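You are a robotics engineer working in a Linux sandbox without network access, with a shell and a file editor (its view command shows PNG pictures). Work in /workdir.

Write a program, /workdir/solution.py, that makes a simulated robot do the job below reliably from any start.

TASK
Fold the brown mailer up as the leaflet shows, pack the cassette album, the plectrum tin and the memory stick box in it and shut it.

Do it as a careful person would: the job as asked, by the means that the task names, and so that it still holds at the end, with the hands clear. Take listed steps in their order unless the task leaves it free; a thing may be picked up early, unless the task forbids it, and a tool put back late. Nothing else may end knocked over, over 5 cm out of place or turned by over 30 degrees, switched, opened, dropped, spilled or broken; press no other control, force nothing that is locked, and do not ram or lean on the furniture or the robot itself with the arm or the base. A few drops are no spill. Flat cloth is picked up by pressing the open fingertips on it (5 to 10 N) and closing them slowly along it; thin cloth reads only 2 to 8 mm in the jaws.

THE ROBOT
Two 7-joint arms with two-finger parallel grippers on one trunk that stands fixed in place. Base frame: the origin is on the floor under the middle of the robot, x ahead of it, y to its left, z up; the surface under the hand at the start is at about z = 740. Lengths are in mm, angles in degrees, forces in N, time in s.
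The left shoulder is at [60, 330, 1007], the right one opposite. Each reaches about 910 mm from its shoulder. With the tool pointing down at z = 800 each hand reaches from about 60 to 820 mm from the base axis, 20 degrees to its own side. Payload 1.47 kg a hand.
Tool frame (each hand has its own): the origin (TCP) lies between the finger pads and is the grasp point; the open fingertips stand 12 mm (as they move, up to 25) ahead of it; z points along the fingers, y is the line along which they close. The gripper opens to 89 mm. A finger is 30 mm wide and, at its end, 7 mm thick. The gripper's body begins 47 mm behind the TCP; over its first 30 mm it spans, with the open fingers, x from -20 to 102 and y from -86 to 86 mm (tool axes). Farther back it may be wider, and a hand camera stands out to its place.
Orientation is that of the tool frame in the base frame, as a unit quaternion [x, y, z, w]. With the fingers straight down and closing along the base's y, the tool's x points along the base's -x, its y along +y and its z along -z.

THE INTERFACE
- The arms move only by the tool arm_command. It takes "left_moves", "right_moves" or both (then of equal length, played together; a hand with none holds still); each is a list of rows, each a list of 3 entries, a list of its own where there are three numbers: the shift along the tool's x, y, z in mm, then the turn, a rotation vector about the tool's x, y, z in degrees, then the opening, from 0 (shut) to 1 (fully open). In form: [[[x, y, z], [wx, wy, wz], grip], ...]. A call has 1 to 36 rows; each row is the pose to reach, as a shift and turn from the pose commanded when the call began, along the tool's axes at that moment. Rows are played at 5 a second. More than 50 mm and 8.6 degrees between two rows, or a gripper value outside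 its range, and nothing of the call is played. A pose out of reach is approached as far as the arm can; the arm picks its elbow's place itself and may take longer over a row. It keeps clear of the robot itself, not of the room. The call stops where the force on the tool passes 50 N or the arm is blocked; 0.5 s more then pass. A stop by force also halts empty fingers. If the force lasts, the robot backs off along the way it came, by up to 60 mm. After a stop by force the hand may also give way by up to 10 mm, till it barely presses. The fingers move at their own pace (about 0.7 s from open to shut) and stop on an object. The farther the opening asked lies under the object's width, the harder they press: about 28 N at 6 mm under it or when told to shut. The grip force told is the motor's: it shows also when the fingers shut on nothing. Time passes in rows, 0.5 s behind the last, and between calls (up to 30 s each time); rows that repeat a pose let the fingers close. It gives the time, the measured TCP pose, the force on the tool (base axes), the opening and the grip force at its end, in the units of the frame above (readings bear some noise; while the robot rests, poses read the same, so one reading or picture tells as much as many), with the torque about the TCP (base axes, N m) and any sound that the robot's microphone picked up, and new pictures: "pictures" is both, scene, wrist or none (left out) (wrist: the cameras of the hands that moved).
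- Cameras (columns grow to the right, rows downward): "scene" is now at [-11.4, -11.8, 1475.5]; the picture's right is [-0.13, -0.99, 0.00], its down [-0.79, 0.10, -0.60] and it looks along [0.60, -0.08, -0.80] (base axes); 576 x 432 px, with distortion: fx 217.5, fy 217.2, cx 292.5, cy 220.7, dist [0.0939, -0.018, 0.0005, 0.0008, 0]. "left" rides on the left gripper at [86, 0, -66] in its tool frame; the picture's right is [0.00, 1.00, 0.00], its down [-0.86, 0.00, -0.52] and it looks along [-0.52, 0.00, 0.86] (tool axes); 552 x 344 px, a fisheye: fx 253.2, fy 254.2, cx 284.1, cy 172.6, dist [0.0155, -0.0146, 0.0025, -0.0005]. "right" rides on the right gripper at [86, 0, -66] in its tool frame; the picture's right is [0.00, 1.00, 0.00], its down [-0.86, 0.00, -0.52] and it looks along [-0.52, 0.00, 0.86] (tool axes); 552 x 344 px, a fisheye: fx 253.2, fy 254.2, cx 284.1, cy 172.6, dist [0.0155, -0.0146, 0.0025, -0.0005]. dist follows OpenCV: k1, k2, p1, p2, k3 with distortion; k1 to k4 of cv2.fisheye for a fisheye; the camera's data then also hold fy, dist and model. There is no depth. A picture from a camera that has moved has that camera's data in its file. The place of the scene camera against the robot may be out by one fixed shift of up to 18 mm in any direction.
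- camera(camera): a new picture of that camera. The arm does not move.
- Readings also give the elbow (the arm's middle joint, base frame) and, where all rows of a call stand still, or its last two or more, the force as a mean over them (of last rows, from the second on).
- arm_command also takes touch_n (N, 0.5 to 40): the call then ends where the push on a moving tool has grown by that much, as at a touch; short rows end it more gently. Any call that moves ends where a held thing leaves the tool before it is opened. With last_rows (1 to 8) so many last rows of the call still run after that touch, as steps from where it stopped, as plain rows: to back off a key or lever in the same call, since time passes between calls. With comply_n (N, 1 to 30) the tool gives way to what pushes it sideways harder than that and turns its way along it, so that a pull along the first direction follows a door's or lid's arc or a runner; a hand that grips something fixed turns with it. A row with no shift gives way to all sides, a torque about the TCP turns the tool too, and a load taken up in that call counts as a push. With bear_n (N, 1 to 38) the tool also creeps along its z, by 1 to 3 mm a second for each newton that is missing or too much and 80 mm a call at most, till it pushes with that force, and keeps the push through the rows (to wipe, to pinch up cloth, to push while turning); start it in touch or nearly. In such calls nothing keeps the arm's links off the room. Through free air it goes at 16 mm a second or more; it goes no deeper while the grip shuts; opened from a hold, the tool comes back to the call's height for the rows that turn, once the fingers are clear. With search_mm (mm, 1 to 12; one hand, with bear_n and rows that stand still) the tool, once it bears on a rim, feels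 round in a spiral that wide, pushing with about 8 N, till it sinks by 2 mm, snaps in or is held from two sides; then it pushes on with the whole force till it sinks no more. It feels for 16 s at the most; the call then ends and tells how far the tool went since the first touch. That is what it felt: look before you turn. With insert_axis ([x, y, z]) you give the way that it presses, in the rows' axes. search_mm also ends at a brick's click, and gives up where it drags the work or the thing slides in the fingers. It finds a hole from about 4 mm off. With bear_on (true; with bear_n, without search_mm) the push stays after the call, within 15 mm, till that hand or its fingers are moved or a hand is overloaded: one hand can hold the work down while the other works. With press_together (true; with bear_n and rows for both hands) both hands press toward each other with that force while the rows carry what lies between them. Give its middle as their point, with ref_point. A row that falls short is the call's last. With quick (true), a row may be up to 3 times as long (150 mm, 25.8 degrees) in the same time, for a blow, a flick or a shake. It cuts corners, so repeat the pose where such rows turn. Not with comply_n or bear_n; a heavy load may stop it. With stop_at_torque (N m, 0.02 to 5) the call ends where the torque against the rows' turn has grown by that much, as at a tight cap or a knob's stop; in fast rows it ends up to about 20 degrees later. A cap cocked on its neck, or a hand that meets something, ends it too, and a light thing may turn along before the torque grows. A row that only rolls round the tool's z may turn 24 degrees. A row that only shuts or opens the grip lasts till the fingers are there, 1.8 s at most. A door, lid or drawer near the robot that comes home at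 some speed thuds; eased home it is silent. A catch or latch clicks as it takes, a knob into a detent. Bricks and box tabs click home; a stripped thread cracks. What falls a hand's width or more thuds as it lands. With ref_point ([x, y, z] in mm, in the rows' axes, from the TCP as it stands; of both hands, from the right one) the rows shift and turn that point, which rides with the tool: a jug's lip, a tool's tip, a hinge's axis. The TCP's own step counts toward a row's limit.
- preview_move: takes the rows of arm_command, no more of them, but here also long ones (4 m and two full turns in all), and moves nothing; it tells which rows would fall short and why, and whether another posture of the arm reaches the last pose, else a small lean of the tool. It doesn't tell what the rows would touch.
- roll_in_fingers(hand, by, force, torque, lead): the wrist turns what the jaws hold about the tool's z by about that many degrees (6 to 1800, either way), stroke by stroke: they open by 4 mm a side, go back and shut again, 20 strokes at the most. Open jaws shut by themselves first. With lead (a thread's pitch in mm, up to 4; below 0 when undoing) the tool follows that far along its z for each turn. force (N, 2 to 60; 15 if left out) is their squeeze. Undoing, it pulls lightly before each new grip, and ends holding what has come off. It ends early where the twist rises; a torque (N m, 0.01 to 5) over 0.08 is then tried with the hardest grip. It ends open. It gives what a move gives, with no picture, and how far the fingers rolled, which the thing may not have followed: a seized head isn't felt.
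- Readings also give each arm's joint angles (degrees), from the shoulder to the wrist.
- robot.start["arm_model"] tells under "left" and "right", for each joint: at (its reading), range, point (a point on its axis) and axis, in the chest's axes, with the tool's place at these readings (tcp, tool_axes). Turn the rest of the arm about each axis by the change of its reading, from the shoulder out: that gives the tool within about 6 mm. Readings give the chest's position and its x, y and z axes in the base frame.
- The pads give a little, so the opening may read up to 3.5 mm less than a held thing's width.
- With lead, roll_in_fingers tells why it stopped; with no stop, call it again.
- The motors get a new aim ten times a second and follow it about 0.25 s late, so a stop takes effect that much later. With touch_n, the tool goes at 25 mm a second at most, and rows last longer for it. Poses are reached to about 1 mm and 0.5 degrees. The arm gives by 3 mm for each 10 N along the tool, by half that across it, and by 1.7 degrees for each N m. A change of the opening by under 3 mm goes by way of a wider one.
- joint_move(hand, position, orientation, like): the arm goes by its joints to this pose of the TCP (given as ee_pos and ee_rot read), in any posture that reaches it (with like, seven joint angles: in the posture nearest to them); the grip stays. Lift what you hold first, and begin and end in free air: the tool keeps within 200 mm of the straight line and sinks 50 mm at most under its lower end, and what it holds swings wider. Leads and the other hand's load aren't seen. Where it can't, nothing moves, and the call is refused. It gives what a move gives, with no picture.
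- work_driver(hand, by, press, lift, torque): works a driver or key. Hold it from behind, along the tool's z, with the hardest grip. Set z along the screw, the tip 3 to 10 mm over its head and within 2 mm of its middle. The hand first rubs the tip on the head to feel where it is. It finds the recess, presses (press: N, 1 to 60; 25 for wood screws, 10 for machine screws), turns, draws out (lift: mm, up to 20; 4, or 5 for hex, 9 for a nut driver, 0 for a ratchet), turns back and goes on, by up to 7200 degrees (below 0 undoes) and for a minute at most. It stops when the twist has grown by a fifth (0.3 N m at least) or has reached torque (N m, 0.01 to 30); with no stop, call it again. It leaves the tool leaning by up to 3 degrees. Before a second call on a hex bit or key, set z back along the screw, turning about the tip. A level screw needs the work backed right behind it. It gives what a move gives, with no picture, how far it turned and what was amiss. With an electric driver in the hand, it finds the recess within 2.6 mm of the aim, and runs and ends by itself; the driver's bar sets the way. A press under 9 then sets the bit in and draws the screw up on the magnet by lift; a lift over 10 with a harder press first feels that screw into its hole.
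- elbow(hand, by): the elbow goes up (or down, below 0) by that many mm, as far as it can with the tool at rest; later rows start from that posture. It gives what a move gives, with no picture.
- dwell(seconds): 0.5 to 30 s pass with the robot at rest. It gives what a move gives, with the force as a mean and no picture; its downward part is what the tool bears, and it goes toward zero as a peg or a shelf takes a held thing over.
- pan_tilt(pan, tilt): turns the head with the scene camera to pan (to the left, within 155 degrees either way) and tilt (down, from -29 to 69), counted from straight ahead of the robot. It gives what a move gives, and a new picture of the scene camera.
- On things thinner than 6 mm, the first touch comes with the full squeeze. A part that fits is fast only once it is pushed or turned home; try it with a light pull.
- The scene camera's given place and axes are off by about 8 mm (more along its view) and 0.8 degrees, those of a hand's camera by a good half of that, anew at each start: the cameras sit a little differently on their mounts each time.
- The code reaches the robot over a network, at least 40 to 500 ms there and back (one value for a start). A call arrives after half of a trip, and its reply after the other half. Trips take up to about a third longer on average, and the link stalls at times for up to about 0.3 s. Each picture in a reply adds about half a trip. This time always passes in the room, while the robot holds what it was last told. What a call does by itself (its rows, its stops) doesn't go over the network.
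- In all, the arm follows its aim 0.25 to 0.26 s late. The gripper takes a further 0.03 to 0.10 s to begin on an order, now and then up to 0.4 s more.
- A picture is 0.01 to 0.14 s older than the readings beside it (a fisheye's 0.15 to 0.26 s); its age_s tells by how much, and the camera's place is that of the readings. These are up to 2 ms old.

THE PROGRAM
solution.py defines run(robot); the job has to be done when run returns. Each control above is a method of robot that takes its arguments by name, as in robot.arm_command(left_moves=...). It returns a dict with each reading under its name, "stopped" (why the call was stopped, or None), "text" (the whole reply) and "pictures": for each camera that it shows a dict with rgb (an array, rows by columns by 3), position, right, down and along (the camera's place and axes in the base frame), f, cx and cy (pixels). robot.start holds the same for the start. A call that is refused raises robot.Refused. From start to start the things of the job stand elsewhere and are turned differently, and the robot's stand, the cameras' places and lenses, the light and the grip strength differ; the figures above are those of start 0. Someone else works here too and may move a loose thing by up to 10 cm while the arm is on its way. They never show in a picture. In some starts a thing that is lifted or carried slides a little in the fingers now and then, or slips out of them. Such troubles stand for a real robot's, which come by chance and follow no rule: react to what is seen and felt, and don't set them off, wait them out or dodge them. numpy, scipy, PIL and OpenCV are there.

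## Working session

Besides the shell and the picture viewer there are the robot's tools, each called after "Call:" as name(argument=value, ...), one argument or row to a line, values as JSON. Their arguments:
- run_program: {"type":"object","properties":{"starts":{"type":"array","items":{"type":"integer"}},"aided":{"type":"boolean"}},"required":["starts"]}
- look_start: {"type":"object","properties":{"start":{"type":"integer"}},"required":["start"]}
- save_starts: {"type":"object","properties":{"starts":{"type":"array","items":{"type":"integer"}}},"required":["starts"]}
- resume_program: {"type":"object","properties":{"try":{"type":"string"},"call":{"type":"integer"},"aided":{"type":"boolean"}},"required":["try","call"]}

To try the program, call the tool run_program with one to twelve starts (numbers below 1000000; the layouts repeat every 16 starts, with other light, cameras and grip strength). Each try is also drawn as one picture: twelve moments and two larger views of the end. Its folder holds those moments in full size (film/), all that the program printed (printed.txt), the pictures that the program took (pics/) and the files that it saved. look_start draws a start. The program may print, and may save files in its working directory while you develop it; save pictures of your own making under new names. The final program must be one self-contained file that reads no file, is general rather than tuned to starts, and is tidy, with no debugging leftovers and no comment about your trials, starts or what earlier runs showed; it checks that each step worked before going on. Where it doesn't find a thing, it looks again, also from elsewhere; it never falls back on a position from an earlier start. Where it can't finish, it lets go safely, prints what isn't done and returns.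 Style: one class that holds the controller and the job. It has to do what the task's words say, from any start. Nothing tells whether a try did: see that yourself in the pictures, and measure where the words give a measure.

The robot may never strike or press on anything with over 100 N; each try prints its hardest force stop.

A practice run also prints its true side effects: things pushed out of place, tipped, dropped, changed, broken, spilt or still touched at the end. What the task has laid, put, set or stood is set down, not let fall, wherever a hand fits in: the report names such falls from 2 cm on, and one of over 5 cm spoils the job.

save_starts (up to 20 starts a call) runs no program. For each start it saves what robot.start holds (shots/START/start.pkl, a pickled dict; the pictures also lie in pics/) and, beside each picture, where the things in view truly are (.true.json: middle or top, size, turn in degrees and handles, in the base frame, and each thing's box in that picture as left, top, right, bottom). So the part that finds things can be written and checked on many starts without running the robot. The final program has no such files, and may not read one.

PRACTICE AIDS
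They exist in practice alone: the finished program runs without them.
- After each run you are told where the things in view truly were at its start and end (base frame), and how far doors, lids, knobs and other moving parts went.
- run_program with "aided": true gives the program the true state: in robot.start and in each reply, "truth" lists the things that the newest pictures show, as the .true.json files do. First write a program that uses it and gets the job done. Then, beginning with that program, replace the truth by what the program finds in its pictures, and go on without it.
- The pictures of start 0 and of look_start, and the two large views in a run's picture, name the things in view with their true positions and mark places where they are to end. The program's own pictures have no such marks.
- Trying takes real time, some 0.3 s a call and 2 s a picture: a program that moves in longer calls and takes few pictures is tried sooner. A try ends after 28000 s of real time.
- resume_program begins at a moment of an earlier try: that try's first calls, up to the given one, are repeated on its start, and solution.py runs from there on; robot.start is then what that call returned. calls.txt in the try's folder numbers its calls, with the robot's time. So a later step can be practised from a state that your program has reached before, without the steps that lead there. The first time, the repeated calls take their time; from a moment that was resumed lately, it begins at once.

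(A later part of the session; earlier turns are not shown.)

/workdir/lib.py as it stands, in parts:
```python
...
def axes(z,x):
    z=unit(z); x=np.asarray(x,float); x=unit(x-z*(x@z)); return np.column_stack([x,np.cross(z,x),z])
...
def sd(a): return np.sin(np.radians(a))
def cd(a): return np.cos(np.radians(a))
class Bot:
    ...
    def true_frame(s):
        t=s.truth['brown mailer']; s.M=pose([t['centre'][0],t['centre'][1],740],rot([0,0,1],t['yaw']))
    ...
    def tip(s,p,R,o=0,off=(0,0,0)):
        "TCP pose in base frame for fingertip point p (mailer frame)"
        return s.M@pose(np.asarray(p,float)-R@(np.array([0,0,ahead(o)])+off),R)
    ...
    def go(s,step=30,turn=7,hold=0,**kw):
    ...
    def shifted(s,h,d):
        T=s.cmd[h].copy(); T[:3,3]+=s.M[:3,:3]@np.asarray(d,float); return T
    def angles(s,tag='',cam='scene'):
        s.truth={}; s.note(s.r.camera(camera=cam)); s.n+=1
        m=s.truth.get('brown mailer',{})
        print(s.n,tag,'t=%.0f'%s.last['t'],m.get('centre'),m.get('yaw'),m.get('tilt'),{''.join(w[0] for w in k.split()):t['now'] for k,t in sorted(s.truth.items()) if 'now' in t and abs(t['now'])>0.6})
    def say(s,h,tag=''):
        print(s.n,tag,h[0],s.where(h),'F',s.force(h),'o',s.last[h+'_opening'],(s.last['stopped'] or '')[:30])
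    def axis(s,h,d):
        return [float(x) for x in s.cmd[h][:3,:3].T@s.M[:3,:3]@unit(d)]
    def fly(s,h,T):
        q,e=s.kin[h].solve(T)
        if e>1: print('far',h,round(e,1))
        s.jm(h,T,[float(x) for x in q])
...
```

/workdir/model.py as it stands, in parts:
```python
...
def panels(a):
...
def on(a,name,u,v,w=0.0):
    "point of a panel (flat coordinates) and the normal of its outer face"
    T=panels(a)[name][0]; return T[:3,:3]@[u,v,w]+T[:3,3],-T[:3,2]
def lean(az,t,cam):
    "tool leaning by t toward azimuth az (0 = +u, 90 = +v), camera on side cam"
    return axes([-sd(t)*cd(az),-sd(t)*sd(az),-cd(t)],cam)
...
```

```bash
cd /workdir; ls; cat lib.py; cat kin.py; cat model.py
```

```text
__pycache__
cam.py
clear.py
d1.py
e1.py
e2.py
e3.py
e4.py
e5.py
g.py
kin.py
lib.py
mk.sh
model.py
pics
runs
shots
solution.py
start0
tools_view.py
v
import numpy as np
from scipy.spatial.transform import Rotation as Rot
np.set_printoptions(precision=1,suppress=True,linewidth=200)
def unit(v):
    v=np.asarray(v,float); return v/np.linalg.norm(v)
def pose(p,R):
    T=np.eye(4); T[:3,:3]=R; T[:3,3]=p; return T
def axes(z,x):
    z=unit(z); x=np.asarray(x,float); x=unit(x-z*(x@z)); return np.column_stack([x,np.cross(z,x),z])
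def rot(ax,deg):
    return Rot.from_rotvec(unit(ax)*np.radians(deg)).as_matrix()
def ahead(o):
    return np.sqrt(55**2-(o/2-9)**2)-29.9
def sd(a): return np.sin(np.radians(a))
def cd(a): return np.cos(np.radians(a))
class Bot:
    def __init__(s,robot):
        s.r=robot; s.last=robot.start; s.cmd={}; s.grip={}; s.n=0
        for h in ('left','right'):
            s.cmd[h]=s.meas(h); s.grip[h]=min(89,s.last[h+'_opening'])
            if s.grip[h]<2: s.grip[h]=0
            if s.grip[h]>87: s.grip[h]=89
        s.M=np.eye(4); s.truth={}; s.note(robot.start); s.kin={h:Kin(robot.start,h) for h in ('left','right')}
    def note(s,r):
        if 't' in r: s.last=r
        for t in r.get('truth',[]) or []: s.truth[t['name'].replace('brown mailer ','')]=t
    def true_frame(s):
        t=s.truth['brown mailer']; s.M=pose([t['centre'][0],t['centre'][1],740],rot([0,0,1],t['yaw']))
    def meas(s,h):
        return pose(s.last[h+'_ee_pos'],Rot.from_quat(s.last[h+'_ee_rot']).as_matrix())
    def force(s,h): return s.M[:3,:3].T@np.array(s.last[h+'_force'])
    def tip(s,p,R,o=0,off=(0,0,0)):
        "TCP pose in base frame for fingertip point p (mailer frame)"
        return s.M@pose(np.asarray(p,float)-R@(np.array([0,0,ahead(o)])+off),R)
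    def where(s,h,off=(0,0,0)):
        T=np.linalg.inv(s.M)@s.meas(h); return T[:3,3]+T[:3,:3]@(np.array([0,0,ahead(max(0,s.last[h+'_opening']))])+off)
    def jm(s,h,T,like=None):
        kw={} if like is None else dict(like=list(like))
        s.note(s.r.joint_move(hand=h,position=list(T[:3,3]),orientation=list(Rot.from_matrix(T[:3,:3]).as_quat()),**kw)); s.n+=1
        s.cmd[h]=T.copy()
    def go(s,step=30,turn=7,hold=0,**kw):
        "left=[(T,grip)...], right=[...] played together"
        paths={h:[w if isinstance(w,tuple) else (w,None) for w in kw.pop(h)] for h in ('left','right') if h in kw}
        n=max(len(p) for p in paths.values())
        rows={h:[] for h in paths}; cur={h:(s.cmd[h],s.grip[h]) for h in paths}
        for i in range(n):
            k=1; seg={}
            for h,p in paths.items():
                T,g=p[min(i,len(p)-1)]; A,g0=cur[h]
                T=A if T is None else T; g=g0 if g is None else g
                rv=Rot.from_matrix(A[:3,:3].T@T[:3,:3]).as_rotvec()
                k=max(k,int(np.ceil(np.linalg.norm(T[:3,3]-A[:3,3])/step)),int(np.ceil(np.degrees(np.linalg.norm(rv))/turn)))
                seg[h]=(A,T,rv,g0,g); cur[h]=(T,g)
            for h,(A,T,rv,g0,g) in seg.items():
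                for j in range(1,k+1):
                    f=j/k; rows[h].append((pose(A[:3,3]+f*(T[:3,3]-A[:3,3]),A[:3,:3]@Rot.from_rotvec(rv*f).as_matrix()),g0+f*(g-g0)))
        for h in rows: rows[h]+=[rows[h][-1]]*hold
        N=len(next(iter(rows.values()))); pics=kw.pop('pictures',None)
        for a in range(0,N,36):
            args=dict(kw)
            for h in rows:
                Ci=np.linalg.inv(s.cmd[h]); out=[]
                for T,g in rows[h][a:a+36]:
                    D=Ci@T; out.append([[float(x) for x in D[:3,3]],[float(x) for x in Rot.from_matrix(D[:3,:3]).as_rotvec(degrees=True)],float(np.clip(g/89,0,1))])
                args[h+'_moves']=out
            if pics and a+36>=N: args['pictures']=pics
            r=s.r.arm_command(**args); s.note(r); s.n+=1
            for h in rows: s.cmd[h],s.grip[h]=rows[h][a:a+36][-1]
            for l in r['text'].split('\n'):
                if 'out of reach' in l: print('REACH',s.n,l[:170])
            if r['stopped'] or 'bear_n' in kw or 'comply_n' in kw:
                for h in rows: s.cmd[h]=s.meas(h)
            if r['stopped']:
                if 'touch_n' not in kw: print('STOP',s.n,r['stopped'])
                break
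        return r
    def shifted(s,h,d):
        T=s.cmd[h].copy(); T[:3,3]+=s.M[:3,:3]@np.asarray(d,float); return T
    def angles(s,tag='',cam='scene'):
        s.truth={}; s.note(s.r.camera(camera=cam)); s.n+=1
        m=s.truth.get('brown mailer',{})
        print(s.n,tag,'t=%.0f'%s.last['t'],m.get('centre'),m.get('yaw'),m.get('tilt'),{''.join(w[0] for w in k.split()):t['now'] for k,t in sorted(s.truth.items()) if 'now' in t and abs(t['now'])>0.6})
    def say(s,h,tag=''):
        print(s.n,tag,h[0],s.where(h),'F',s.force(h),'o',s.last[h+'_opening'],(s.last['stopped'] or '')[:30])
    def axis(s,h,d):
        return [float(x) for x in s.cmd[h][:3,:3].T@s.M[:3,:3]@unit(d)]
    def fly(s,h,T):
        q,e=s.kin[h].solve(T)
        if e>1: print('far',h,round(e,1))
        s.jm(h,T,[float(x) for x in q])
    def q(s,h): return np.array(s.last[h+'_joint angles'])
class Kin:
    "Joint model of one arm."
    def __init__(s,start,h):
        m=start['arm_model'][h]; s.q0=np.array(m['at']); s.lim=np.array(m['range'])
        s.pt=np.array(m['point']); s.ax=np.array([unit(a) for a in m['axis']])
        s.base=pose(start['chest position'],np.array(start['chest axes']).T)
        s.tool=pose(m['tcp'],np.array(m['tool_axes']).T); s.side=1 if h=='left' else -1
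        s.shoulder=(s.base@np.r_[s.pt[0],1])[:3]
    def fk(s,q):
        T=s.base.copy(); P=[];A=[]
        Rs=Rot.from_rotvec(s.ax*np.radians(q-s.q0)[:,None]).as_matrix()
        for p,a,R in zip(s.pt,s.ax,Rs):
            P.append(T[:3,:3]@p+T[:3,3]); A.append(T[:3,:3]@a); T=T@pose(p-R@p,R)
        return T@s.tool,np.array(P),np.array(A)
    def ik(s,T,q,pull=0.15,margin=4,iters=60):
        q=np.array(q,float); lo,hi=s.lim[:,0]+margin,s.lim[:,1]-margin
        for i in range(iters):
            F,P,A=s.fk(q)
            e=np.r_[(T[:3,3]-F[:3,3])/300,Rot.from_matrix(T[:3,:3]@F[:3,:3].T).as_rotvec()]
            J=np.vstack([np.cross(A,F[:3,3]-P).T/300,A.T])
            Ji=J.T@np.linalg.inv(J@J.T+1e-3*np.eye(6))
            want=np.zeros(7); want[2]=-np.radians(q[2])*pull*(i<iters-25)
            d=np.degrees(Ji@e+want-Ji@(J@want)); d*=min(1,20/(np.abs(d).max()+1e-9))
            q=np.clip(q+d,lo,hi)
            if np.abs(d).max()<0.02: break
        return q,np.linalg.norm(e)*300
    def solve(s,T):
        "upright posture for a pose"
        w=T[:3,3]-T[:3,2]*240-s.shoulder; az=np.degrees(np.arctan2(w[1],w[0])); best=None
        for q6 in (80,20):
          for q7 in (0,110,-110):
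            q,e=s.ik(T,[-s.side*az,0,0,90,0,q6,q7])
            c=e*50+abs(q[2])+0.5*abs(q[4])+0.2*abs(q[6])+max(0,20-q[5])
            if best is None or c<best[0]: best=(c,q,e)
        return best[1],best[2]
# flat blank: u to the right, v toward the lid, w up from the table
HW=1.5
def hinge(p,ax,deg):
    R=rot(ax,deg); p=np.array([p[0],p[1],HW]); return pose(p-R@p,R)
def panels(a):
    "name -> (transform, outline) for a dict of fold angles"
    g=lambda k:a.get(k,0.0); P={}
    P['base']=(np.eye(4),[(-88,-56.5),(88,-56.5),(88,56.5),(-88,56.5)])
    for f,n in ((-1,'front'),(1,'back')):
        W=hinge((0,f*56.5),(f,0,0),g(n)); P[n]=(W,[(-85,f*56.5),(85,f*56.5),(85,f*131.5),(-85,f*131.5)])
        for s,m in ((-1,'L'),(1,'R')):
            P[n+m]=(W@hinge((s*85,0),(0,-s,0),g(n+m)),[(s*u,f*v) for u,v in ((85,60),(133,60),(137,64),(137,114),(112,128),(85,130))])
    L=P['back'][0]@hinge((0,131.5),(1,0,0),g('lid')); P['lid']=(L,[(-77,131.5),(77,131.5),(77,241.5),(-77,241.5)])
    P['flap']=(L@hinge((0,241.5),(1,0,0),g('flap')),[(-73.5,241.5),(73.5,241.5),(73.5,290),(67,305),(52,311.5),(-52,311.5),(-67,305),(-73.5,290)])
    for s,m in ((-1,'L'),(1,'R')):
        P['wing'+m]=(L@hinge((s*77,0),(0,-s,0),g('wing'+m)),[(s*u,v) for u,v in ((77,133),(97,138),(118,150),(133,165),(144.5,181),(144.5,211),(77,234))])
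        O=hinge((s*88.2,0),(0,-s,0),g('outer'+m)); P['outer'+m]=(O,[(s*88,-58),(s*163.3,-58),(s*163.3,58),(s*88,58)])
        T=O@hinge((s*163.3,0),(0,-s,0),g('roll'+m)/2); I=T@hinge((s*170.1,0),(0,-s,0),g('roll'+m)/2)
        P['top'+m]=(T,[(s*163.3,-54),(s*170.1,-54),(s*170.1,54),(s*163.3,54)])
        P['inner'+m]=(I,[(s*170.1,-54),(s*244,-51),(s*244,51),(s*170.1,54)])
    return P
def on(a,name,u,v,w=0.0):
    "point of a panel (flat coordinates) and the normal of its outer face"
    T=panels(a)[name][0]; return T[:3,:3]@[u,v,w]+T[:3,3],-T[:3,2]
def lean(az,t,cam):
    "tool leaning by t toward azimuth az (0 = +u, 90 = +v), camera on side cam"
    return axes([-sd(t)*cd(az),-sd(t)*sd(az),-cd(t)],cam)
def touching(a,name,u,v,R,gap=0.0):
    p,n=on(a,name,u,v); k=np.abs(R.T@n)
    return p+n*(15*k[0]+max(4*k[1],7*k[1]-2*k[2])+gap)
```

```bash
cd /workdir; cat clear.py; cat d1.py; cat e2.py; cat cam.py; cat tools_view.py; ls runs v
```

```text
import sys
for f in ('lib.py','kin.py','model.py'): exec(open('/workdir/'+f).read())
import cv2
def boxpts(lo,hi,d=4):
    g=[np.linspace(l,h,max(2,int((h-l)/d)+1)) for l,h in zip(lo,hi)]
    G=np.stack(np.meshgrid(*g,indexing='ij'),-1); m=np.zeros(G.shape[:3],bool)
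    m[[0,-1]]=1; m[:,[0,-1]]=1; m[:,:,[0,-1]]=1
    return G[m]
def link(p,q,hx,r):
    out=[]
    for f in np.linspace(0,1,12):
        y,z=np.array(p)*(1-f)+np.array(q)*f
        for a in range(0,360,60):
            for x in np.linspace(-hx,hx,4): out.append([x,y+r*cd(a),z+r*sd(a)])
    return np.array(out)
_c={}
def gripper(o):
    o=round(o)
    if o in _c: return _c[o]
    a=ahead(o); P={}; h=o/2
    mir=lambda X:np.vstack([X,X*[1,-1,1]])
    P['tip']=mir(np.vstack([boxpts([-15,h,a-12],[15,h+4,a],3),boxpts([-13,h,a-12],[13,h+7,a-2],3)]))
    P['finger']=mir(np.vstack([boxpts([-15,h,a-42],[15,h+7,a-12]),boxpts([-9,h+7,a-42],[9,h+13,a-12])]))
    k=(h+42+6*(1-o/89),a-72-4*o/89)
    P['knuckle']=mir(np.vstack([link((h+10,a-47),(h+26,a-61),15,6),link((h+26,a-61),k,8,6),link(k,(35,-91),8,5),link((h+12,a-50),(20,-76),15,6)]))
    B=[]
    for z in np.linspace(-48,-160,18):
        hx=np.interp(-z,[48,55,160],[22,28,39]); hy=np.interp(-z,[48,100,160],[52,52,42])
        for t in range(0,360,8): B.append([hx*np.sign(cd(t))*abs(cd(t))**0.6,hy*np.sign(sd(t))*abs(sd(t))**0.6,z])
    B+= [[x,y,-48] for x in np.linspace(-20,20,8) for y in np.linspace(-48,48,16)]
    P['body']=np.array(B); P['block']=boxpts([-62,-19,-126],[-35,19,-84],6)
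    C=boxpts([-14,-14,-14],[14,14,14],5)@rot([0,1,0],-31).T+[95,0,-82]
    P['cam']=np.vstack([C,np.array([[38+50*f,y,-125+30*f] for f in np.linspace(0,1,10) for y in (-5,5)])])
    P['wrist']=np.array([[43*cd(t),43*sd(t),z] for z in np.linspace(-160,-300,15) for t in range(0,360,15)])
    _c[o]=P; return P
def polyd(Q,poly):
    poly=np.array(poly,float); A=poly; Bq=np.roll(poly,-1,0); E=Bq-A
    D=Q[:,None,:]-A[None]; t=np.clip((D*E).sum(-1)/(E*E).sum(-1),0,1)
    d=np.linalg.norm(D-t[...,None]*E,axis=-1).min(1)
    cr=E[:,0]*D[...,1]-E[:,1]*D[...,0]; inside=(cr>=0).all(1)|(cr<=0).all(1)
    return np.where(inside,0,d)
def world(p,R,o): return {k:(X-[0,0,ahead(o)])@R.T+p for k,X in gripper(o).items()}
def check(tag,a,p,R,o=0,lim=5,skip=(),other=None):
    W=world(np.array(p,float),R,o); res=[]
    for k,X in W.items():
        if X[:,2].min()<lim: res.append('%s/table %.0f'%(k,X[:,2].min()))
        for n,(T,poly) in panels(a).items():
            if (k,n) in skip: continue
            L=(X-T[:3,3])@T[:3,:3]; dp=polyd(L[:,:2],poly); dz=L[:,2]-HW
            d=np.hypot(dp,np.maximum(0,abs(dz)-1.5)).min()
            if d<lim:
                ins=dz[dp==0]; pen=min(ins.max(),-ins.min()) if len(ins) else 0
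                res.append('%s/%s %.0f'%(k,n,-pen-1.5 if pen>0 and d<1.5 else d))
    if other is not None:
        from scipy.spatial import cKDTree
        d=cKDTree(np.vstack(list(world(np.array(other[0],float),*other[1:]).values()))).query(np.vstack(list(W.values())))[0].min()
        if d<40: res.append('HANDS %.0f'%d)
    print(tag,np.round(p),'; '.join(res))
exec(open('/workdir/clear.py').read())
H=([-45,-5,5],lean(200,38,[0,-1,0]),0)
for a in ({},{'front':60},{'front':100},{'front':50,'back':90},{'front':50,'back':105}): check('hold %s'%a,a,*H)
print('back wall stroke')
for b,az,t,u,v,e in ((0,0,48,96,112,50),(8,0,48,80,115,50),(20,10,50,75,115,50),(40,20,52,72,115,40),(60,30,52,72,115,28),(80,30,52,72,115,28),(100,25,50,72,115,28),(120,10,45,70,115,20),(140,0,35,65,115,15),(163,0,25,60,112,5)):
    R=lean(az,t,[0,1,0]); a={'front':50,'back':b,'backR':e}
    check('b%d'%b,a,touching(a,'back',u,v,R),R,other=H if b<=100 else None)
def run(robot):
    b=Bot(robot); b.true_frame()
    RL=axes([0.5,0,-0.866],[0,1,0]); RR=axes([0,0,-1],[-1,0,0])
    b.fly('left',b.tip([-50,20,150],RL)); b.fly('right',b.tip([165,-88,150],RR)); b.go(left=[(None,0)],right=[(None,0)])
    b.go(left=[b.tip([-50,20,10],RL)],right=[b.tip([160,-88,6],RR)])
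    b.go(left=[b.shifted('left',[0,0,-12])],touch_n=3,step=1.5)
    b.go(left=[None],hold=6,bear_n=24,bear_on=True,insert_axis=b.axis('left',[0,0,-1])); b.say('left','bear')
    b.go(right=[b.shifted('right',[0,0,-20])],touch_n=2,step=1); b.say('right','table')
    b.go(right=[None],hold=8,bear_n=10,insert_axis=b.axis('right',[-1,0,0])); b.say('right','edge')
    b.go(right=[b.shifted('right',[0,0,18])],step=1.5,bear_n=10,insert_axis=b.axis('right',[-1,0,0])); b.say('right','arc')
    b.angles('lifted')
    def push(a,r=38):
        return b.tip([85+r*cd(a)+1.5*sd(a)+15,-88,1.5+r*sd(a)-1.5*cd(a)],RR)
    b.go(right=[b.tip([85+15+50*cd(a),-88,52*sd(a)-1.5],RR) for a in range(20,51,5)],step=3,hold=2); b.say('right','50'); print(b.last['right_mean force']); b.angles('50')
    if b.truth['right front ear']['now']<10: return
    b.go(right=[b.tip([85+15+50*cd(a),-88,52*sd(a)-1.5-(a-50)*0.3],RR) for a in range(55,71,5)],step=3,hold=2); b.say('right','70'); b.angles('70')
    b.go(right=[b.tip([165,-88,45],RR)],step=8); b.angles('rel')
    for A in (90,120,150,170):
        b.go(right=[b.tip([150,-88,20],RR),b.tip([120,-88,30],RR)]+[push(a) for a in range(90,A+1,10)],step=8,hold=3); b.say('right',str(A)); print(b.last['right_mean force']); b.angles(str(A))
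        b.go(right=[push(a) for a in range(A,89,-10)]+[b.tip([160,-88,35],RR)],step=8); b.angles('rel')
        robot.dwell(seconds=15); b.angles('15s')
import numpy as np, json, cv2
from PIL import Image
def load(path):
    p=json.load(open(path.replace('.png','.json'))); p['rgb']=np.array(Image.open(path).convert('RGB'))
    for k in ('position','right','down','along','dist'): p[k]=np.array(p[k],float)
    return p
def project(p,P):
    d=np.asarray(P,float)-p['position']
    x,y,z=d@p['right'],d@p['down'],d@p['along']
    k=p['dist']
    if p['model']=='fisheye':
        r=np.hypot(x,y)+1e-9; t=np.arctan2(r,z); t2=t*t
        s=t*(1+t2*(k[0]+t2*(k[1]+t2*(k[2]+t2*k[3]))))/r
        u,v=x*s,y*s
    else:
        x,y=x/z,y/z; r2=x*x+y*y; s=1+r2*(k[0]+r2*(k[1]+r2*k[4]))
        u=x*s+2*k[2]*x*y+k[3]*(r2+2*x*x); v=y*s+k[2]*(r2+2*y*y)+2*k[3]*x*y
    return np.stack([p['f']*u+p['cx'],p['fy']*v+p['cy']],-1)
def ortho(p,c,yaw,xr,yr,z,s=2):
    xs=np.arange(xr[0],xr[1],1/s); ys=np.arange(yr[1],yr[0],-1/s)
    X,Y=np.meshgrid(xs,ys); a=np.radians(yaw)
    P=np.stack([c[0]+X*np.cos(a)-Y*np.sin(a),c[1]+X*np.sin(a)+Y*np.cos(a),np.full_like(X,z)],-1)
    uv=project(p,P).astype(np.float32)
    return cv2.remap(p['rgb'],uv[...,0],uv[...,1],cv2.INTER_CUBIC)
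def grid(im,xr,yr,s,step=20):
    im=im.copy(); o=im.copy()
    for x in range(int(np.ceil(xr[0]/step))*step,xr[1],step):
        u=int((x-xr[0])*s); cv2.line(o,(u,0),(u,im.shape[0]),(0,255,255),1); cv2.putText(im,str(x),(u+2,12),0,0.35,(255,255,0))
    for y in range(int(np.ceil(yr[0]/step))*step,yr[1],step):
        v=int((yr[1]-y)*s); cv2.line(o,(0,v),(im.shape[1],v),(0,255,255),1); cv2.putText(im,str(y),(2,v-2),0,0.35,(255,255,0))
    return cv2.addWeighted(im,0.8,o,0.2,0)
import sys
from PIL import Image
def up(src,dst,s=2,box=None):
    im=Image.open(src).convert('RGB')
    if box: im=im.crop(box)
    im.resize((int(im.width*s),int(im.height*s)),Image.LANCZOS).save(dst)
def sheet(srcs,dst,cols=3,s=1,box=None):
    from PIL import ImageDraw
    ims=[Image.open(x).convert('RGB') for x in srcs]
    if box: ims=[i.crop(box) for i in ims]
    ims=[i.resize((int(i.width*s),int(i.height*s)),Image.LANCZOS) for i in ims]
    w=max(i.width for i in ims);h=max(i.height for i in ims)
    rows=(len(ims)+cols-1)//cols
    o=Image.new('RGB',(w*cols,h*rows))
    for k,i in enumerate(ims):
        o.paste(i,((k%cols)*w,(k//cols)*h))
        ImageDraw.Draw(o).text(((k%cols)*w+3,(k//cols)*h+3),'/'.join(srcs[k].split('/')[-3:]),fill=(255,255,0))
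    o.save(dst)
runs:
002_start0
003_start0
004_start0
005_start1
006_start1
007_start1
008_start1
009_start1
010_start1
011_start1
012_start1
013_start1
014_start1
015_start1
016_start15

v:
a.png
b.png
```

View /workdir/start0/pics/000_scene.png

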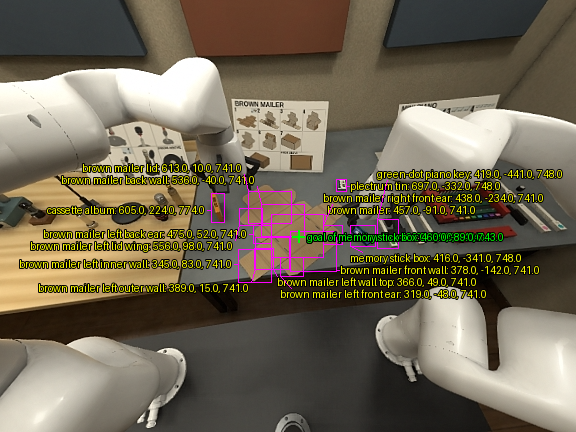

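```bash
cd /workdir; ls start0 start0/pics pics shots/1/pics runs/016_start15 runs/016_start15/*; cat shots/1/pics/000_scene.true.json | head -c 6000; cat e5.py
```

```text
runs/016_start15/calls.txt
runs/016_start15/film.png
runs/016_start15/printed.txt
runs/016_start15/solution.py

pics:

runs/016_start15:
calls.txt
film
film.png
pics
printed.txt
solution.py

runs/016_start15/film:
00_0s.png
01_12s.png
02_26s.png
03_39s.png
04_52s.png
05_65s.png
06_72s.png
07_85s.png
08_99s.png
09_113s.png
10_128s.png
11_137s.png

runs/016_start15/pics:
000_left.json
000_left.png
000_right.json
000_right.png
000_scene.json
000_scene.png

shots/1/pics:
000_left.json
000_left.png
000_left.true.json
000_right.json
000_right.png
000_right.true.json
000_scene.json
000_scene.png
000_scene.true.json

start0:
pics

start0/pics:
000_left.json
000_left.png
000_right.json
000_right.png
000_scene.json
000_scene.png
{"time_s": 0.0, "things": [{"name": "brown mailer", "centre": [440.0, -29.0, 741.0], "size": [176.0, 113.0, 3.0], "yaw": -99.0, "tilt": 0, "foot_top_z": [740.0, 743.0], "box": [253, 225, 307, 255]}, {"name": "cassette album", "centre": [639.0, 195.0, 774.0], "size": [109.0, 17.0, 69.0], "yaw": -32.0, "tilt": 0, "foot_top_z": [740.0, 809.0], "box": [199, 178, 222, 212]}, {"name": "brown mailer inside", "top": [444.0, -30.0, 743.0], "size": [132.0, 86.0], "yaw": -99.0}, {"name": "plectrum tin", "centre": [521.0, -358.0, 748.0], "size": [62.0, 42.0, 16.0], "yaw": 122.0, "tilt": 0, "foot_top_z": [740.0, 756.0], "box": [360, 200, 380, 218]}, {"name": "memory stick box", "centre": [392.0, -361.0, 748.0], "size": [85.0, 40.0, 16.0], "yaw": 141.0, "tilt": 0, "foot_top_z": [740.0, 756.0], "box": [372, 226, 394, 252]}, {"name": "brown mailer right inner wall", "centre": [408.0, -234.0, 741.0], "handles":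 [[404.0, -263.0, 741.0]], "moves": "turns", "axis": [-0.99, 0.15, 0.0], "pivot": [414.0, -198.0, 741.0], "now": 0.0, "shut_open": [90.0, 0.0], "box": [331, 226, 357, 254]}, {"name": "brown mailer right wall top", "centre": [414.0, -194.0, 741.0], "moves": "turns", "axis": [-0.99, 0.15, 0.0], "pivot": [415.0, -191.0, 741.0], "now": 0.0, "shut_open": [90.0, 0.0], "box": [329, 226, 333, 254]}, {"name": "brown mailer right outer wall", "centre": [421.0, -154.0, 741.0], "moves": "turns", "axis": [-0.99, 0.15, 0.0], "pivot": [426.0, -117.0, 741.0], "now": -0.0, "shut_open": [90.0, 0.0], "box": [307, 225, 332, 256]}, {"name": "brown mailer right back ear", "centre": [515.0, -153.0, 741.0], "handles": [[508.0, -171.0, 741.0]], "moves": "turns", "axis": [-0.99, 0.15, 0.0], "pivot": [521.0, -128.0, 741.0], "now": 0.0, "shut_open": [90.0, 0.0], "box": [306, 209, 321, 225]}, {"name": "brown mailer left front ear", "centre": [365.0, 94.0, 741.0], "handles": [[372.0, 112.0, 741.0]], "moves": "turns", "axis": [0.99, -0.15, 0.0], "pivot": [359.0, 69.0, 741.0], "now": -0.0, "shut_open": [90.0, 0.0], "box": [234, 254, 253, 275]}, {"name": "brown mailer right front ear", "centre": [332.0, -124.0, 741.0], "handles": [[332.0, -144.0, 741.0]], "moves": "turns", "axis": [-0.99, 0.15, 0.0], "pivot": [333.0, -99.0, 741.0], "now": -0.0, "shut_open": [90.0, 0.0], "box": [307, 255, 324, 276]}, {"name": "brown mailer left outer wall", "centre": [459.0, 95.0, 741.0], "moves": "turns", "axis": [0.99, -0.15, 0.0], "pivot": [453.0, 58.0, 741.0], "now": -0.0, "shut_open": [90.0, 0.0], "box": [229, 224, 257, 254]}, {"name": "brown mailer front wall", "centre": [347.0, -15.0, 741.0], "moves": "turns", "axis": [0.15, 0.99, 0.0], "pivot": [384.0, -21.0, 741.0], "now": -0.0, "shut_open": [90.0, 0.0], "box":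 [250, 253, 307, 276]}, {"name": "brown mailer left wall top", "centre": [466.0, 135.0, 741.0], "moves": "turns", "axis": [0.99, -0.15, 0.0], "pivot": [465.0, 132.0, 741.0], "now": 0.0, "shut_open": [90.0, 0.0], "box": [228, 225, 235, 253]}, {"name": "green-dot piano key", "centre": [370.0, -441.0, 748.0], "size": [22.0, 135.0, 16.0], "yaw": -88.0, "tilt": 0, "foot_top_z": [740.0, 756.0], "box": [397, 224, 424, 262]}, {"name": "brown mailer right lid wing", "centre": [608.0, -162.0, 741.0], "handles": [[613.0, -193.0, 741.0]], "moves": "turns", "axis": [-0.99, 0.15, 0.0], "pivot": [611.0, -134.0, 741.0], "now": 0.0, "shut_open": [90.0, 0.0], "box": [303, 188, 321, 208]}]}def run(robot):
    b=Bot(robot); b.true_frame()
    P=np.array([235,130,0.])
    R0=axes([0,0,-1],[0,1,0])
    b.fly('right',b.tip(P+[0,0,100],R0)); b.go(right=[(None,0)])
    def probe(name,R):
        low=min((R@np.array([x,y,0]))[2] for x in (-15,15) for y in (-7,7))
        b.go(right=[b.tip(P+[0,0,25],R)]); b.go(right=[b.tip(P+[0,0,3-low],R)])
        b.go(right=[b.shifted('right',[0,0,-12])],touch_n=2,step=1)
        b.go(right=[None],hold=5,bear_n=4,bear_on=True,insert_axis=b.axis('right',[0,0,-1]))
        T=np.linalg.inv(b.M)@b.meas('right'); d=-T[2,:3]
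        print(name,'down in tool',np.round(d*100,1),'support %.2f'%(b.where('right')[2]),b.force('right'))
        b.go(right=[b.shifted('right',[0,0,15])])
    for t in (0,10,20,30,45): probe('y%d'%t,rot([0,1,0],t)@R0)
    R0=axes([0,0,-1],[1,0,0])
    for t in (0,10,20,30,38): probe('x+%d'%t,rot([0,1,0],t)@R0)
    R0=axes([0,0,-1],[0,1,0]); probe('0',R0)
    R0=axes([0,0,-1],[-1,0,0])
    for t in (10,30,45,55): probe('x-%d'%t,rot([0,1,0],t)@R0)
    R0=axes([0,0,-1],[-1,1,0])
    for t in (20,40): probe('d-%d'%t,rot([0,1,0],t)@R0)
```

```bash
cd /workdir; cat > mk.sh <<'E'
#!/bin/sh
cat lib.py kin.py model.py ops.py "$@" > solution.py
E
cat > ops.py <<'E'
DOWN=[0,0,-1]
def other(h): return 'left' if h=='right' else 'right'
def hold(b,h,p,R,o=0,fly=True):
    if fly: b.fly(h,b.tip([p[0],p[1],150],R,o)); b.go(**{h:[(None,o)]})
    low=max(abs(R[2,0])*15+abs(R[2,1])*(o/2+5),0)
    b.go(**{h:[b.tip([p[0],p[1],9+low],R,o)]})
    b.go(**{h:[b.shifted(h,[0,0,-12])]},touch_n=3,step=1.5)
    b.go(**{h:[None]},hold=6,bear_n=24,bear_on=True,insert_axis=b.axis(h,DOWN)); b.say(h,'hold')
def pry(b,h,edge,out,R,rise=18):
    "shut finger beside a flat panel's edge, pushed against it and raised"
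    out=np.array([out[0],out[1],0.]); e=np.array([edge[0],edge[1],0.])
    b.go(**{h:[b.tip(e+out*21+[0,0,7],R)]})
    b.go(**{h:[b.shifted(h,[0,0,-10])]},touch_n=2,step=1); b.say(h,'table')
    b.go(**{h:[None]},hold=7,bear_n=10,insert_axis=b.axis(h,-out)); b.say(h,'edge')
    b.go(**{h:[b.shifted(h,[0,0,rise])]},step=1.5,bear_n=10,insert_axis=b.axis(h,-out)); b.say(h,'pried')
E
cat > e6.py <<'E'
def run(robot):
    b=Bot(robot); b.true_frame()
    RL=lean(200,30,[0,1,0]); RR=axes(DOWN,[1,0,0])
    b.fly('right',b.tip([165,196,150],RR)); b.go(right=[(None,0)])
    hold(b,'left',(-55,196),RL)
    pry(b,'right',(144.5,196),(1,0),RR); b.angles('pried')
    r=65.5
    b.go(right=[b.tip([77+15+r*cd(a),196,r*sd(a)-1.5-max(0,a-40)*0.25],RR) for a in range(20,71,5)],step=3); b.say('right','70')
    def push(a,r=45): return b.tip([77+r*cd(a)+1.5*sd(a)+15*np.clip((105-a)/15,-1,1)*0+15,196,1.5+r*sd(a)-1.5*cd(a)],RR)
    b.go(right=[push(a,r) for a,r in ((80,47),(90,47),(100,47),(110,47),(120,47),(130,47),(140,47),(150,47),(160,47),(168,47))],step=6,hold=2); b.say('right','168'); b.angles('168')
    b.go(right=[b.shifted('right',[0,0,-14])],touch_n=6,step=1); b.say('right','flat'); b.angles('flat')
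    b.go(right=[b.shifted('right',[0,0,15]),b.tip([77+30,196,90],RR)],step=10); b.angles('rel')
    b.go(left=[b.shifted('left',[0,0,40])])
    RL=lean(200,35,[0,1,0])
    b.go(left=[b.tip([-150,0,40],RL)]); hold(b,'left',(-150,0),RL,fly=False)
    # pinch the wing
    RW=axes(DOWN,[0,1,0]); wa=b.truth['right lid wing']['now']
    p,_=on({'wingR':wa},'wingR',77+35,196,1.5)
    b.go(right=[(b.tip([p[0],196,110],RW,50),50),(b.tip(p,RW,0),50)]); b.go(right=[(None,0)],hold=2); b.say('right','pinch'); b.angles('pinch')
    T0=np.linalg.inv(b.M)@b.cmd['right']
    def at(B,L): return b.M@panels({'back':B,'lid':L})['lid'][0]@T0
    prev=(0,0)
    for B,L in ((20,-10),(45,-30),(70,-50),(90,-70),(120,-95),(150,-120)):
        b.go(right=[at(prev[0]+(B-prev[0])*f,prev[1]+(L-prev[1])*f) for f in (0.25,0.5,0.75,1)],step=5,hold=2); prev=(B,L)
        b.say('right',str(prev)); print(b.last['right_wrist_torque']); b.angles(str(prev))
        if abs(b.truth['lid']['now']-L)>15: break
    b.go(right=[(None,50)],hold=3); b.go(right=[b.shifted('right',[0,0,100])]); b.angles('end')
E
./mk.sh e6.py
```

```text
(no output)
```

Call:
run_program(
  starts=[1],
  aided=true,
)

```text
start 1: the program ran to its end; ended at 72 s after 34 calls; force stops 0; side effects: order box left side is still touched; picture: runs/017_start1/film.png
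truly, at the start (base frame, mm): brown mailer middle [440.0, -29.0, 741.0], turned -99.0 degrees; cassette album middle [639.0, 195.0, 774.0], turned -32.0 degrees; brown mailer inside top [444.0, -30.0, 743.0], turned -99.0 degrees; plectrum tin middle [521.0, -358.0, 748.0], turned 122.0 degrees; memory stick box middle [392.0, -361.0, 748.0], turned 141.0 degrees; brown mailer right inner wall middle [408.0, -234.0, 741.0], turned to 0.0 degrees (shut 90.0, open 0.0); brown mailer right wall top middle [414.0, -194.0, 741.0], turned to 0.0 degrees (shut 90.0, open 0.0); brown mailer right outer wall middle [421.0, -154.0, 741.0], turned to -0.0 degrees (shut 90.0, open 0.0); brown mailer right back ear middle [515.0, -153.0, 741.0], turned to 0.0 degrees (shut 90.0, open 0.0); brown mailer left front ear middle [365.0, 94.0, 741.0], turned to -0.0 degrees (shut 90.0, open 0.0); brown mailer right front ear middle [332.0, -124.0, 741.0], turned to -0.0 degrees (shut 90.0, open 0.0); brown mailer left outer wall middle [459.0, 95.0, 741.0], turned to -0.0 degrees (shut 90.0, open 0.0); brown mailer front wall middle [347.0, -15.0, 741.0], turned to -0.0 degrees (shut 90.0, open 0.0); brown mailer left wall top middle [466.0, 135.0, 741.0], turned to 0.0 degrees (shut 90.0, open 0.0); green-dot piano key middle [370.0, -441.0, 748.0], turned -88.0 degrees; brown mailer right lid wing middle [608.0, -162.0, 741.0], turned to 0.0 degrees (shut 90.0, open 0.0)
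truly, at the end (base frame, mm): brown mailer middle [430.0, -31.0, 742.0], turned -103.0 degrees; cassette album middle [639.0, 195.0, 774.0], turned -32.0 degrees; brown mailer inside top [434.0, -32.0, 743.0], turned -103.0 degrees; plectrum tin middle [521.0, -358.0, 748.0], turned 122.0 degrees; memory stick box middle [392.0, -361.0, 748.0], turned 141.0 degrees; brown mailer left wall top middle [467.0, 132.0, 741.0], turned to 2.2 degrees (shut 90.0, open 0.0); brown mailer left outer wall middle [458.0, 92.0, 741.0], turned to -0.1 degrees (shut 90.0, open 0.0); brown mailer left inner wall middle [475.0, 171.0, 743.0], turned to 0.0 degrees (shut 90.0, open 0.0); brown mailer left front ear middle [364.0, 97.0, 742.0], turned to 0.7 degrees (shut 90.0, open 0.0); brown mailer left back ear middle [545.0, 56.0, 742.0], turned to 0.5 degrees (shut 90.0, open 0.0); brown mailer front wall middle [339.0, -11.0, 742.0], turned to 0.0 degrees (shut 90.0, open 0.0); brown mailer back wall middle [522.0, -52.0, 742.0], turned to 0.2 degrees (shut 90.0, open 0.0); brown mailer right lid wing middle [595.0, -148.0, 770.0], turned to 87.5 degrees (shut 90.0, open 0.0); brown mailer left lid wing middle [634.0, 31.0, 742.0], turned to 0.3 degrees (shut 90.0, open 0.0); brown mailer lid middle [612.0, -72.0, 742.0], turned to -0.4 degrees (shut 90.0, open 0.0); brown mailer right back ear middle [497.0, -159.0, 742.0], turned to -0.1 degrees (shut 90.0, open 0.0)
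truly, parts that move: brown mailer right inner wall turns from 90 (shut) to 0 (open) degrees: 0 at the start, 0 to 0 on the way, -0 at the end; brown mailer right wall top turns from 90 (shut) to 0 (open) degrees: 0 at the start, 0 to 0 on the way, -0 at the end; brown mailer right outer wall turns from 90 (shut) to 0 (open) degrees: -0 at the start, -0 to -0 on the way, 0 at the end; brown mailer right back ear turns from 90 (shut) to 0 (open) degrees: 0 at the start, -0.1 to 0.2 on the way, -0.1 at the end; brown mailer left front ear turns from 90 (shut) to 0 (open) degrees: -0 at the start, -0 to 11.2 on the way, 0.7 at the end; brown mailer right front ear turns from 90 (shut) to 0 (open) degrees: -0 at the start, -0 to -0 on the way, -0 at the end; brown mailer left outer wall turns from 90 (shut) to 0 (open) degrees: -0 at the start, -0.1 to 12.3 on the way, -0.1 at the end; brown mailer front wall turns from 90 (shut) to 0 (open) degrees: -0 at the start, -0 to 0.1 on the way, 0 at the end
7 hold l [-54.2 197.4   5.3] F [-1.7 -8.5 23.5] o 0.0 
9 table r [166.  195.7   0.2] F [ 0.5 -0.3 -0.6] o 0.0 stopped in row 10 (right hand)
10 edge r [158.  197.    0.3] F [ 9.8 -1.   3.6] o 0.0 
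11 pried r [155.6 197.5  16.8] F [9.3 1.6 1.1] o 0.0 
12 pried t=29 [442.0, -30.0, 742.0] -99.0 0 {'rlw': 14.6}
13 70 r [106.4 197.3  64.6] F [ 5.4 -2.4 15.4] o 0.0 
14 168 r [ 37.9 194.1  15. ] F [ 0.1 -1.   1.8] o 0.0 
15 168 t=40 [442.0, -30.0, 742.0] -99.0 0 {'rlw': 167.2}
16 flat r [ 38.2 194.2  10.2] F [-0.1  0.7  1.3] o 0.0 stopped in row 10 (right hand)
17 flat t=43 [442.0, -30.0, 742.0] -99.0 0 {'rlw': 172.0}
19 rel t=46 [442.0, -30.0, 742.0] -99.0 0 {'rlw': 99.1}
24 hold l [-149.8   -1.5    5.4] F [-1.7 -6.7 23.6] o 0.0 
26 pinch r [ 74.8 198.9  34. ] F [4.5 1.6 1.5] o 3.3 
27 pinch t=61 [443.0, -30.0, 742.0] -98.0 0 {'lwt': 1.2, 'rlw': 90.8}
28 (20, -10) r [ 74.9 187.9  72. ] F [3.9 3.4 0.4] o 3.3 
[-0.3, -0.18, 0.37]
29 (20, -10) t=64 [440.0, -30.0, 750.0] -99.0 6 {'bw': 8.4, 'lbe': 4.6, 'lfe': 5.3, 'low': 5.6, 'lwt': 1.2, 'l': 1.7, 'rlw': 85.1}
30 (45, -30) r [ 79.2 168.2 104.3] F [ 4.7  6.2 -0.8] o 3.3 
[-0.43, -0.35, 0.12]
31 (45, -30) t=67 [431.0, -29.0, 763.0] -103.0 13 {'bw': 12.0, 'lbe': 10.5, 'lfe': 11.2, 'low': 12.3, 'lwt': 2.2, 'l': 4.1, 'rlw': 77.6}
34 end t=71 [430.0, -31.0, 742.0] -103.0 0 {'lfe': 0.7, 'lwt': 2.2, 'rlw': 87.5}
```

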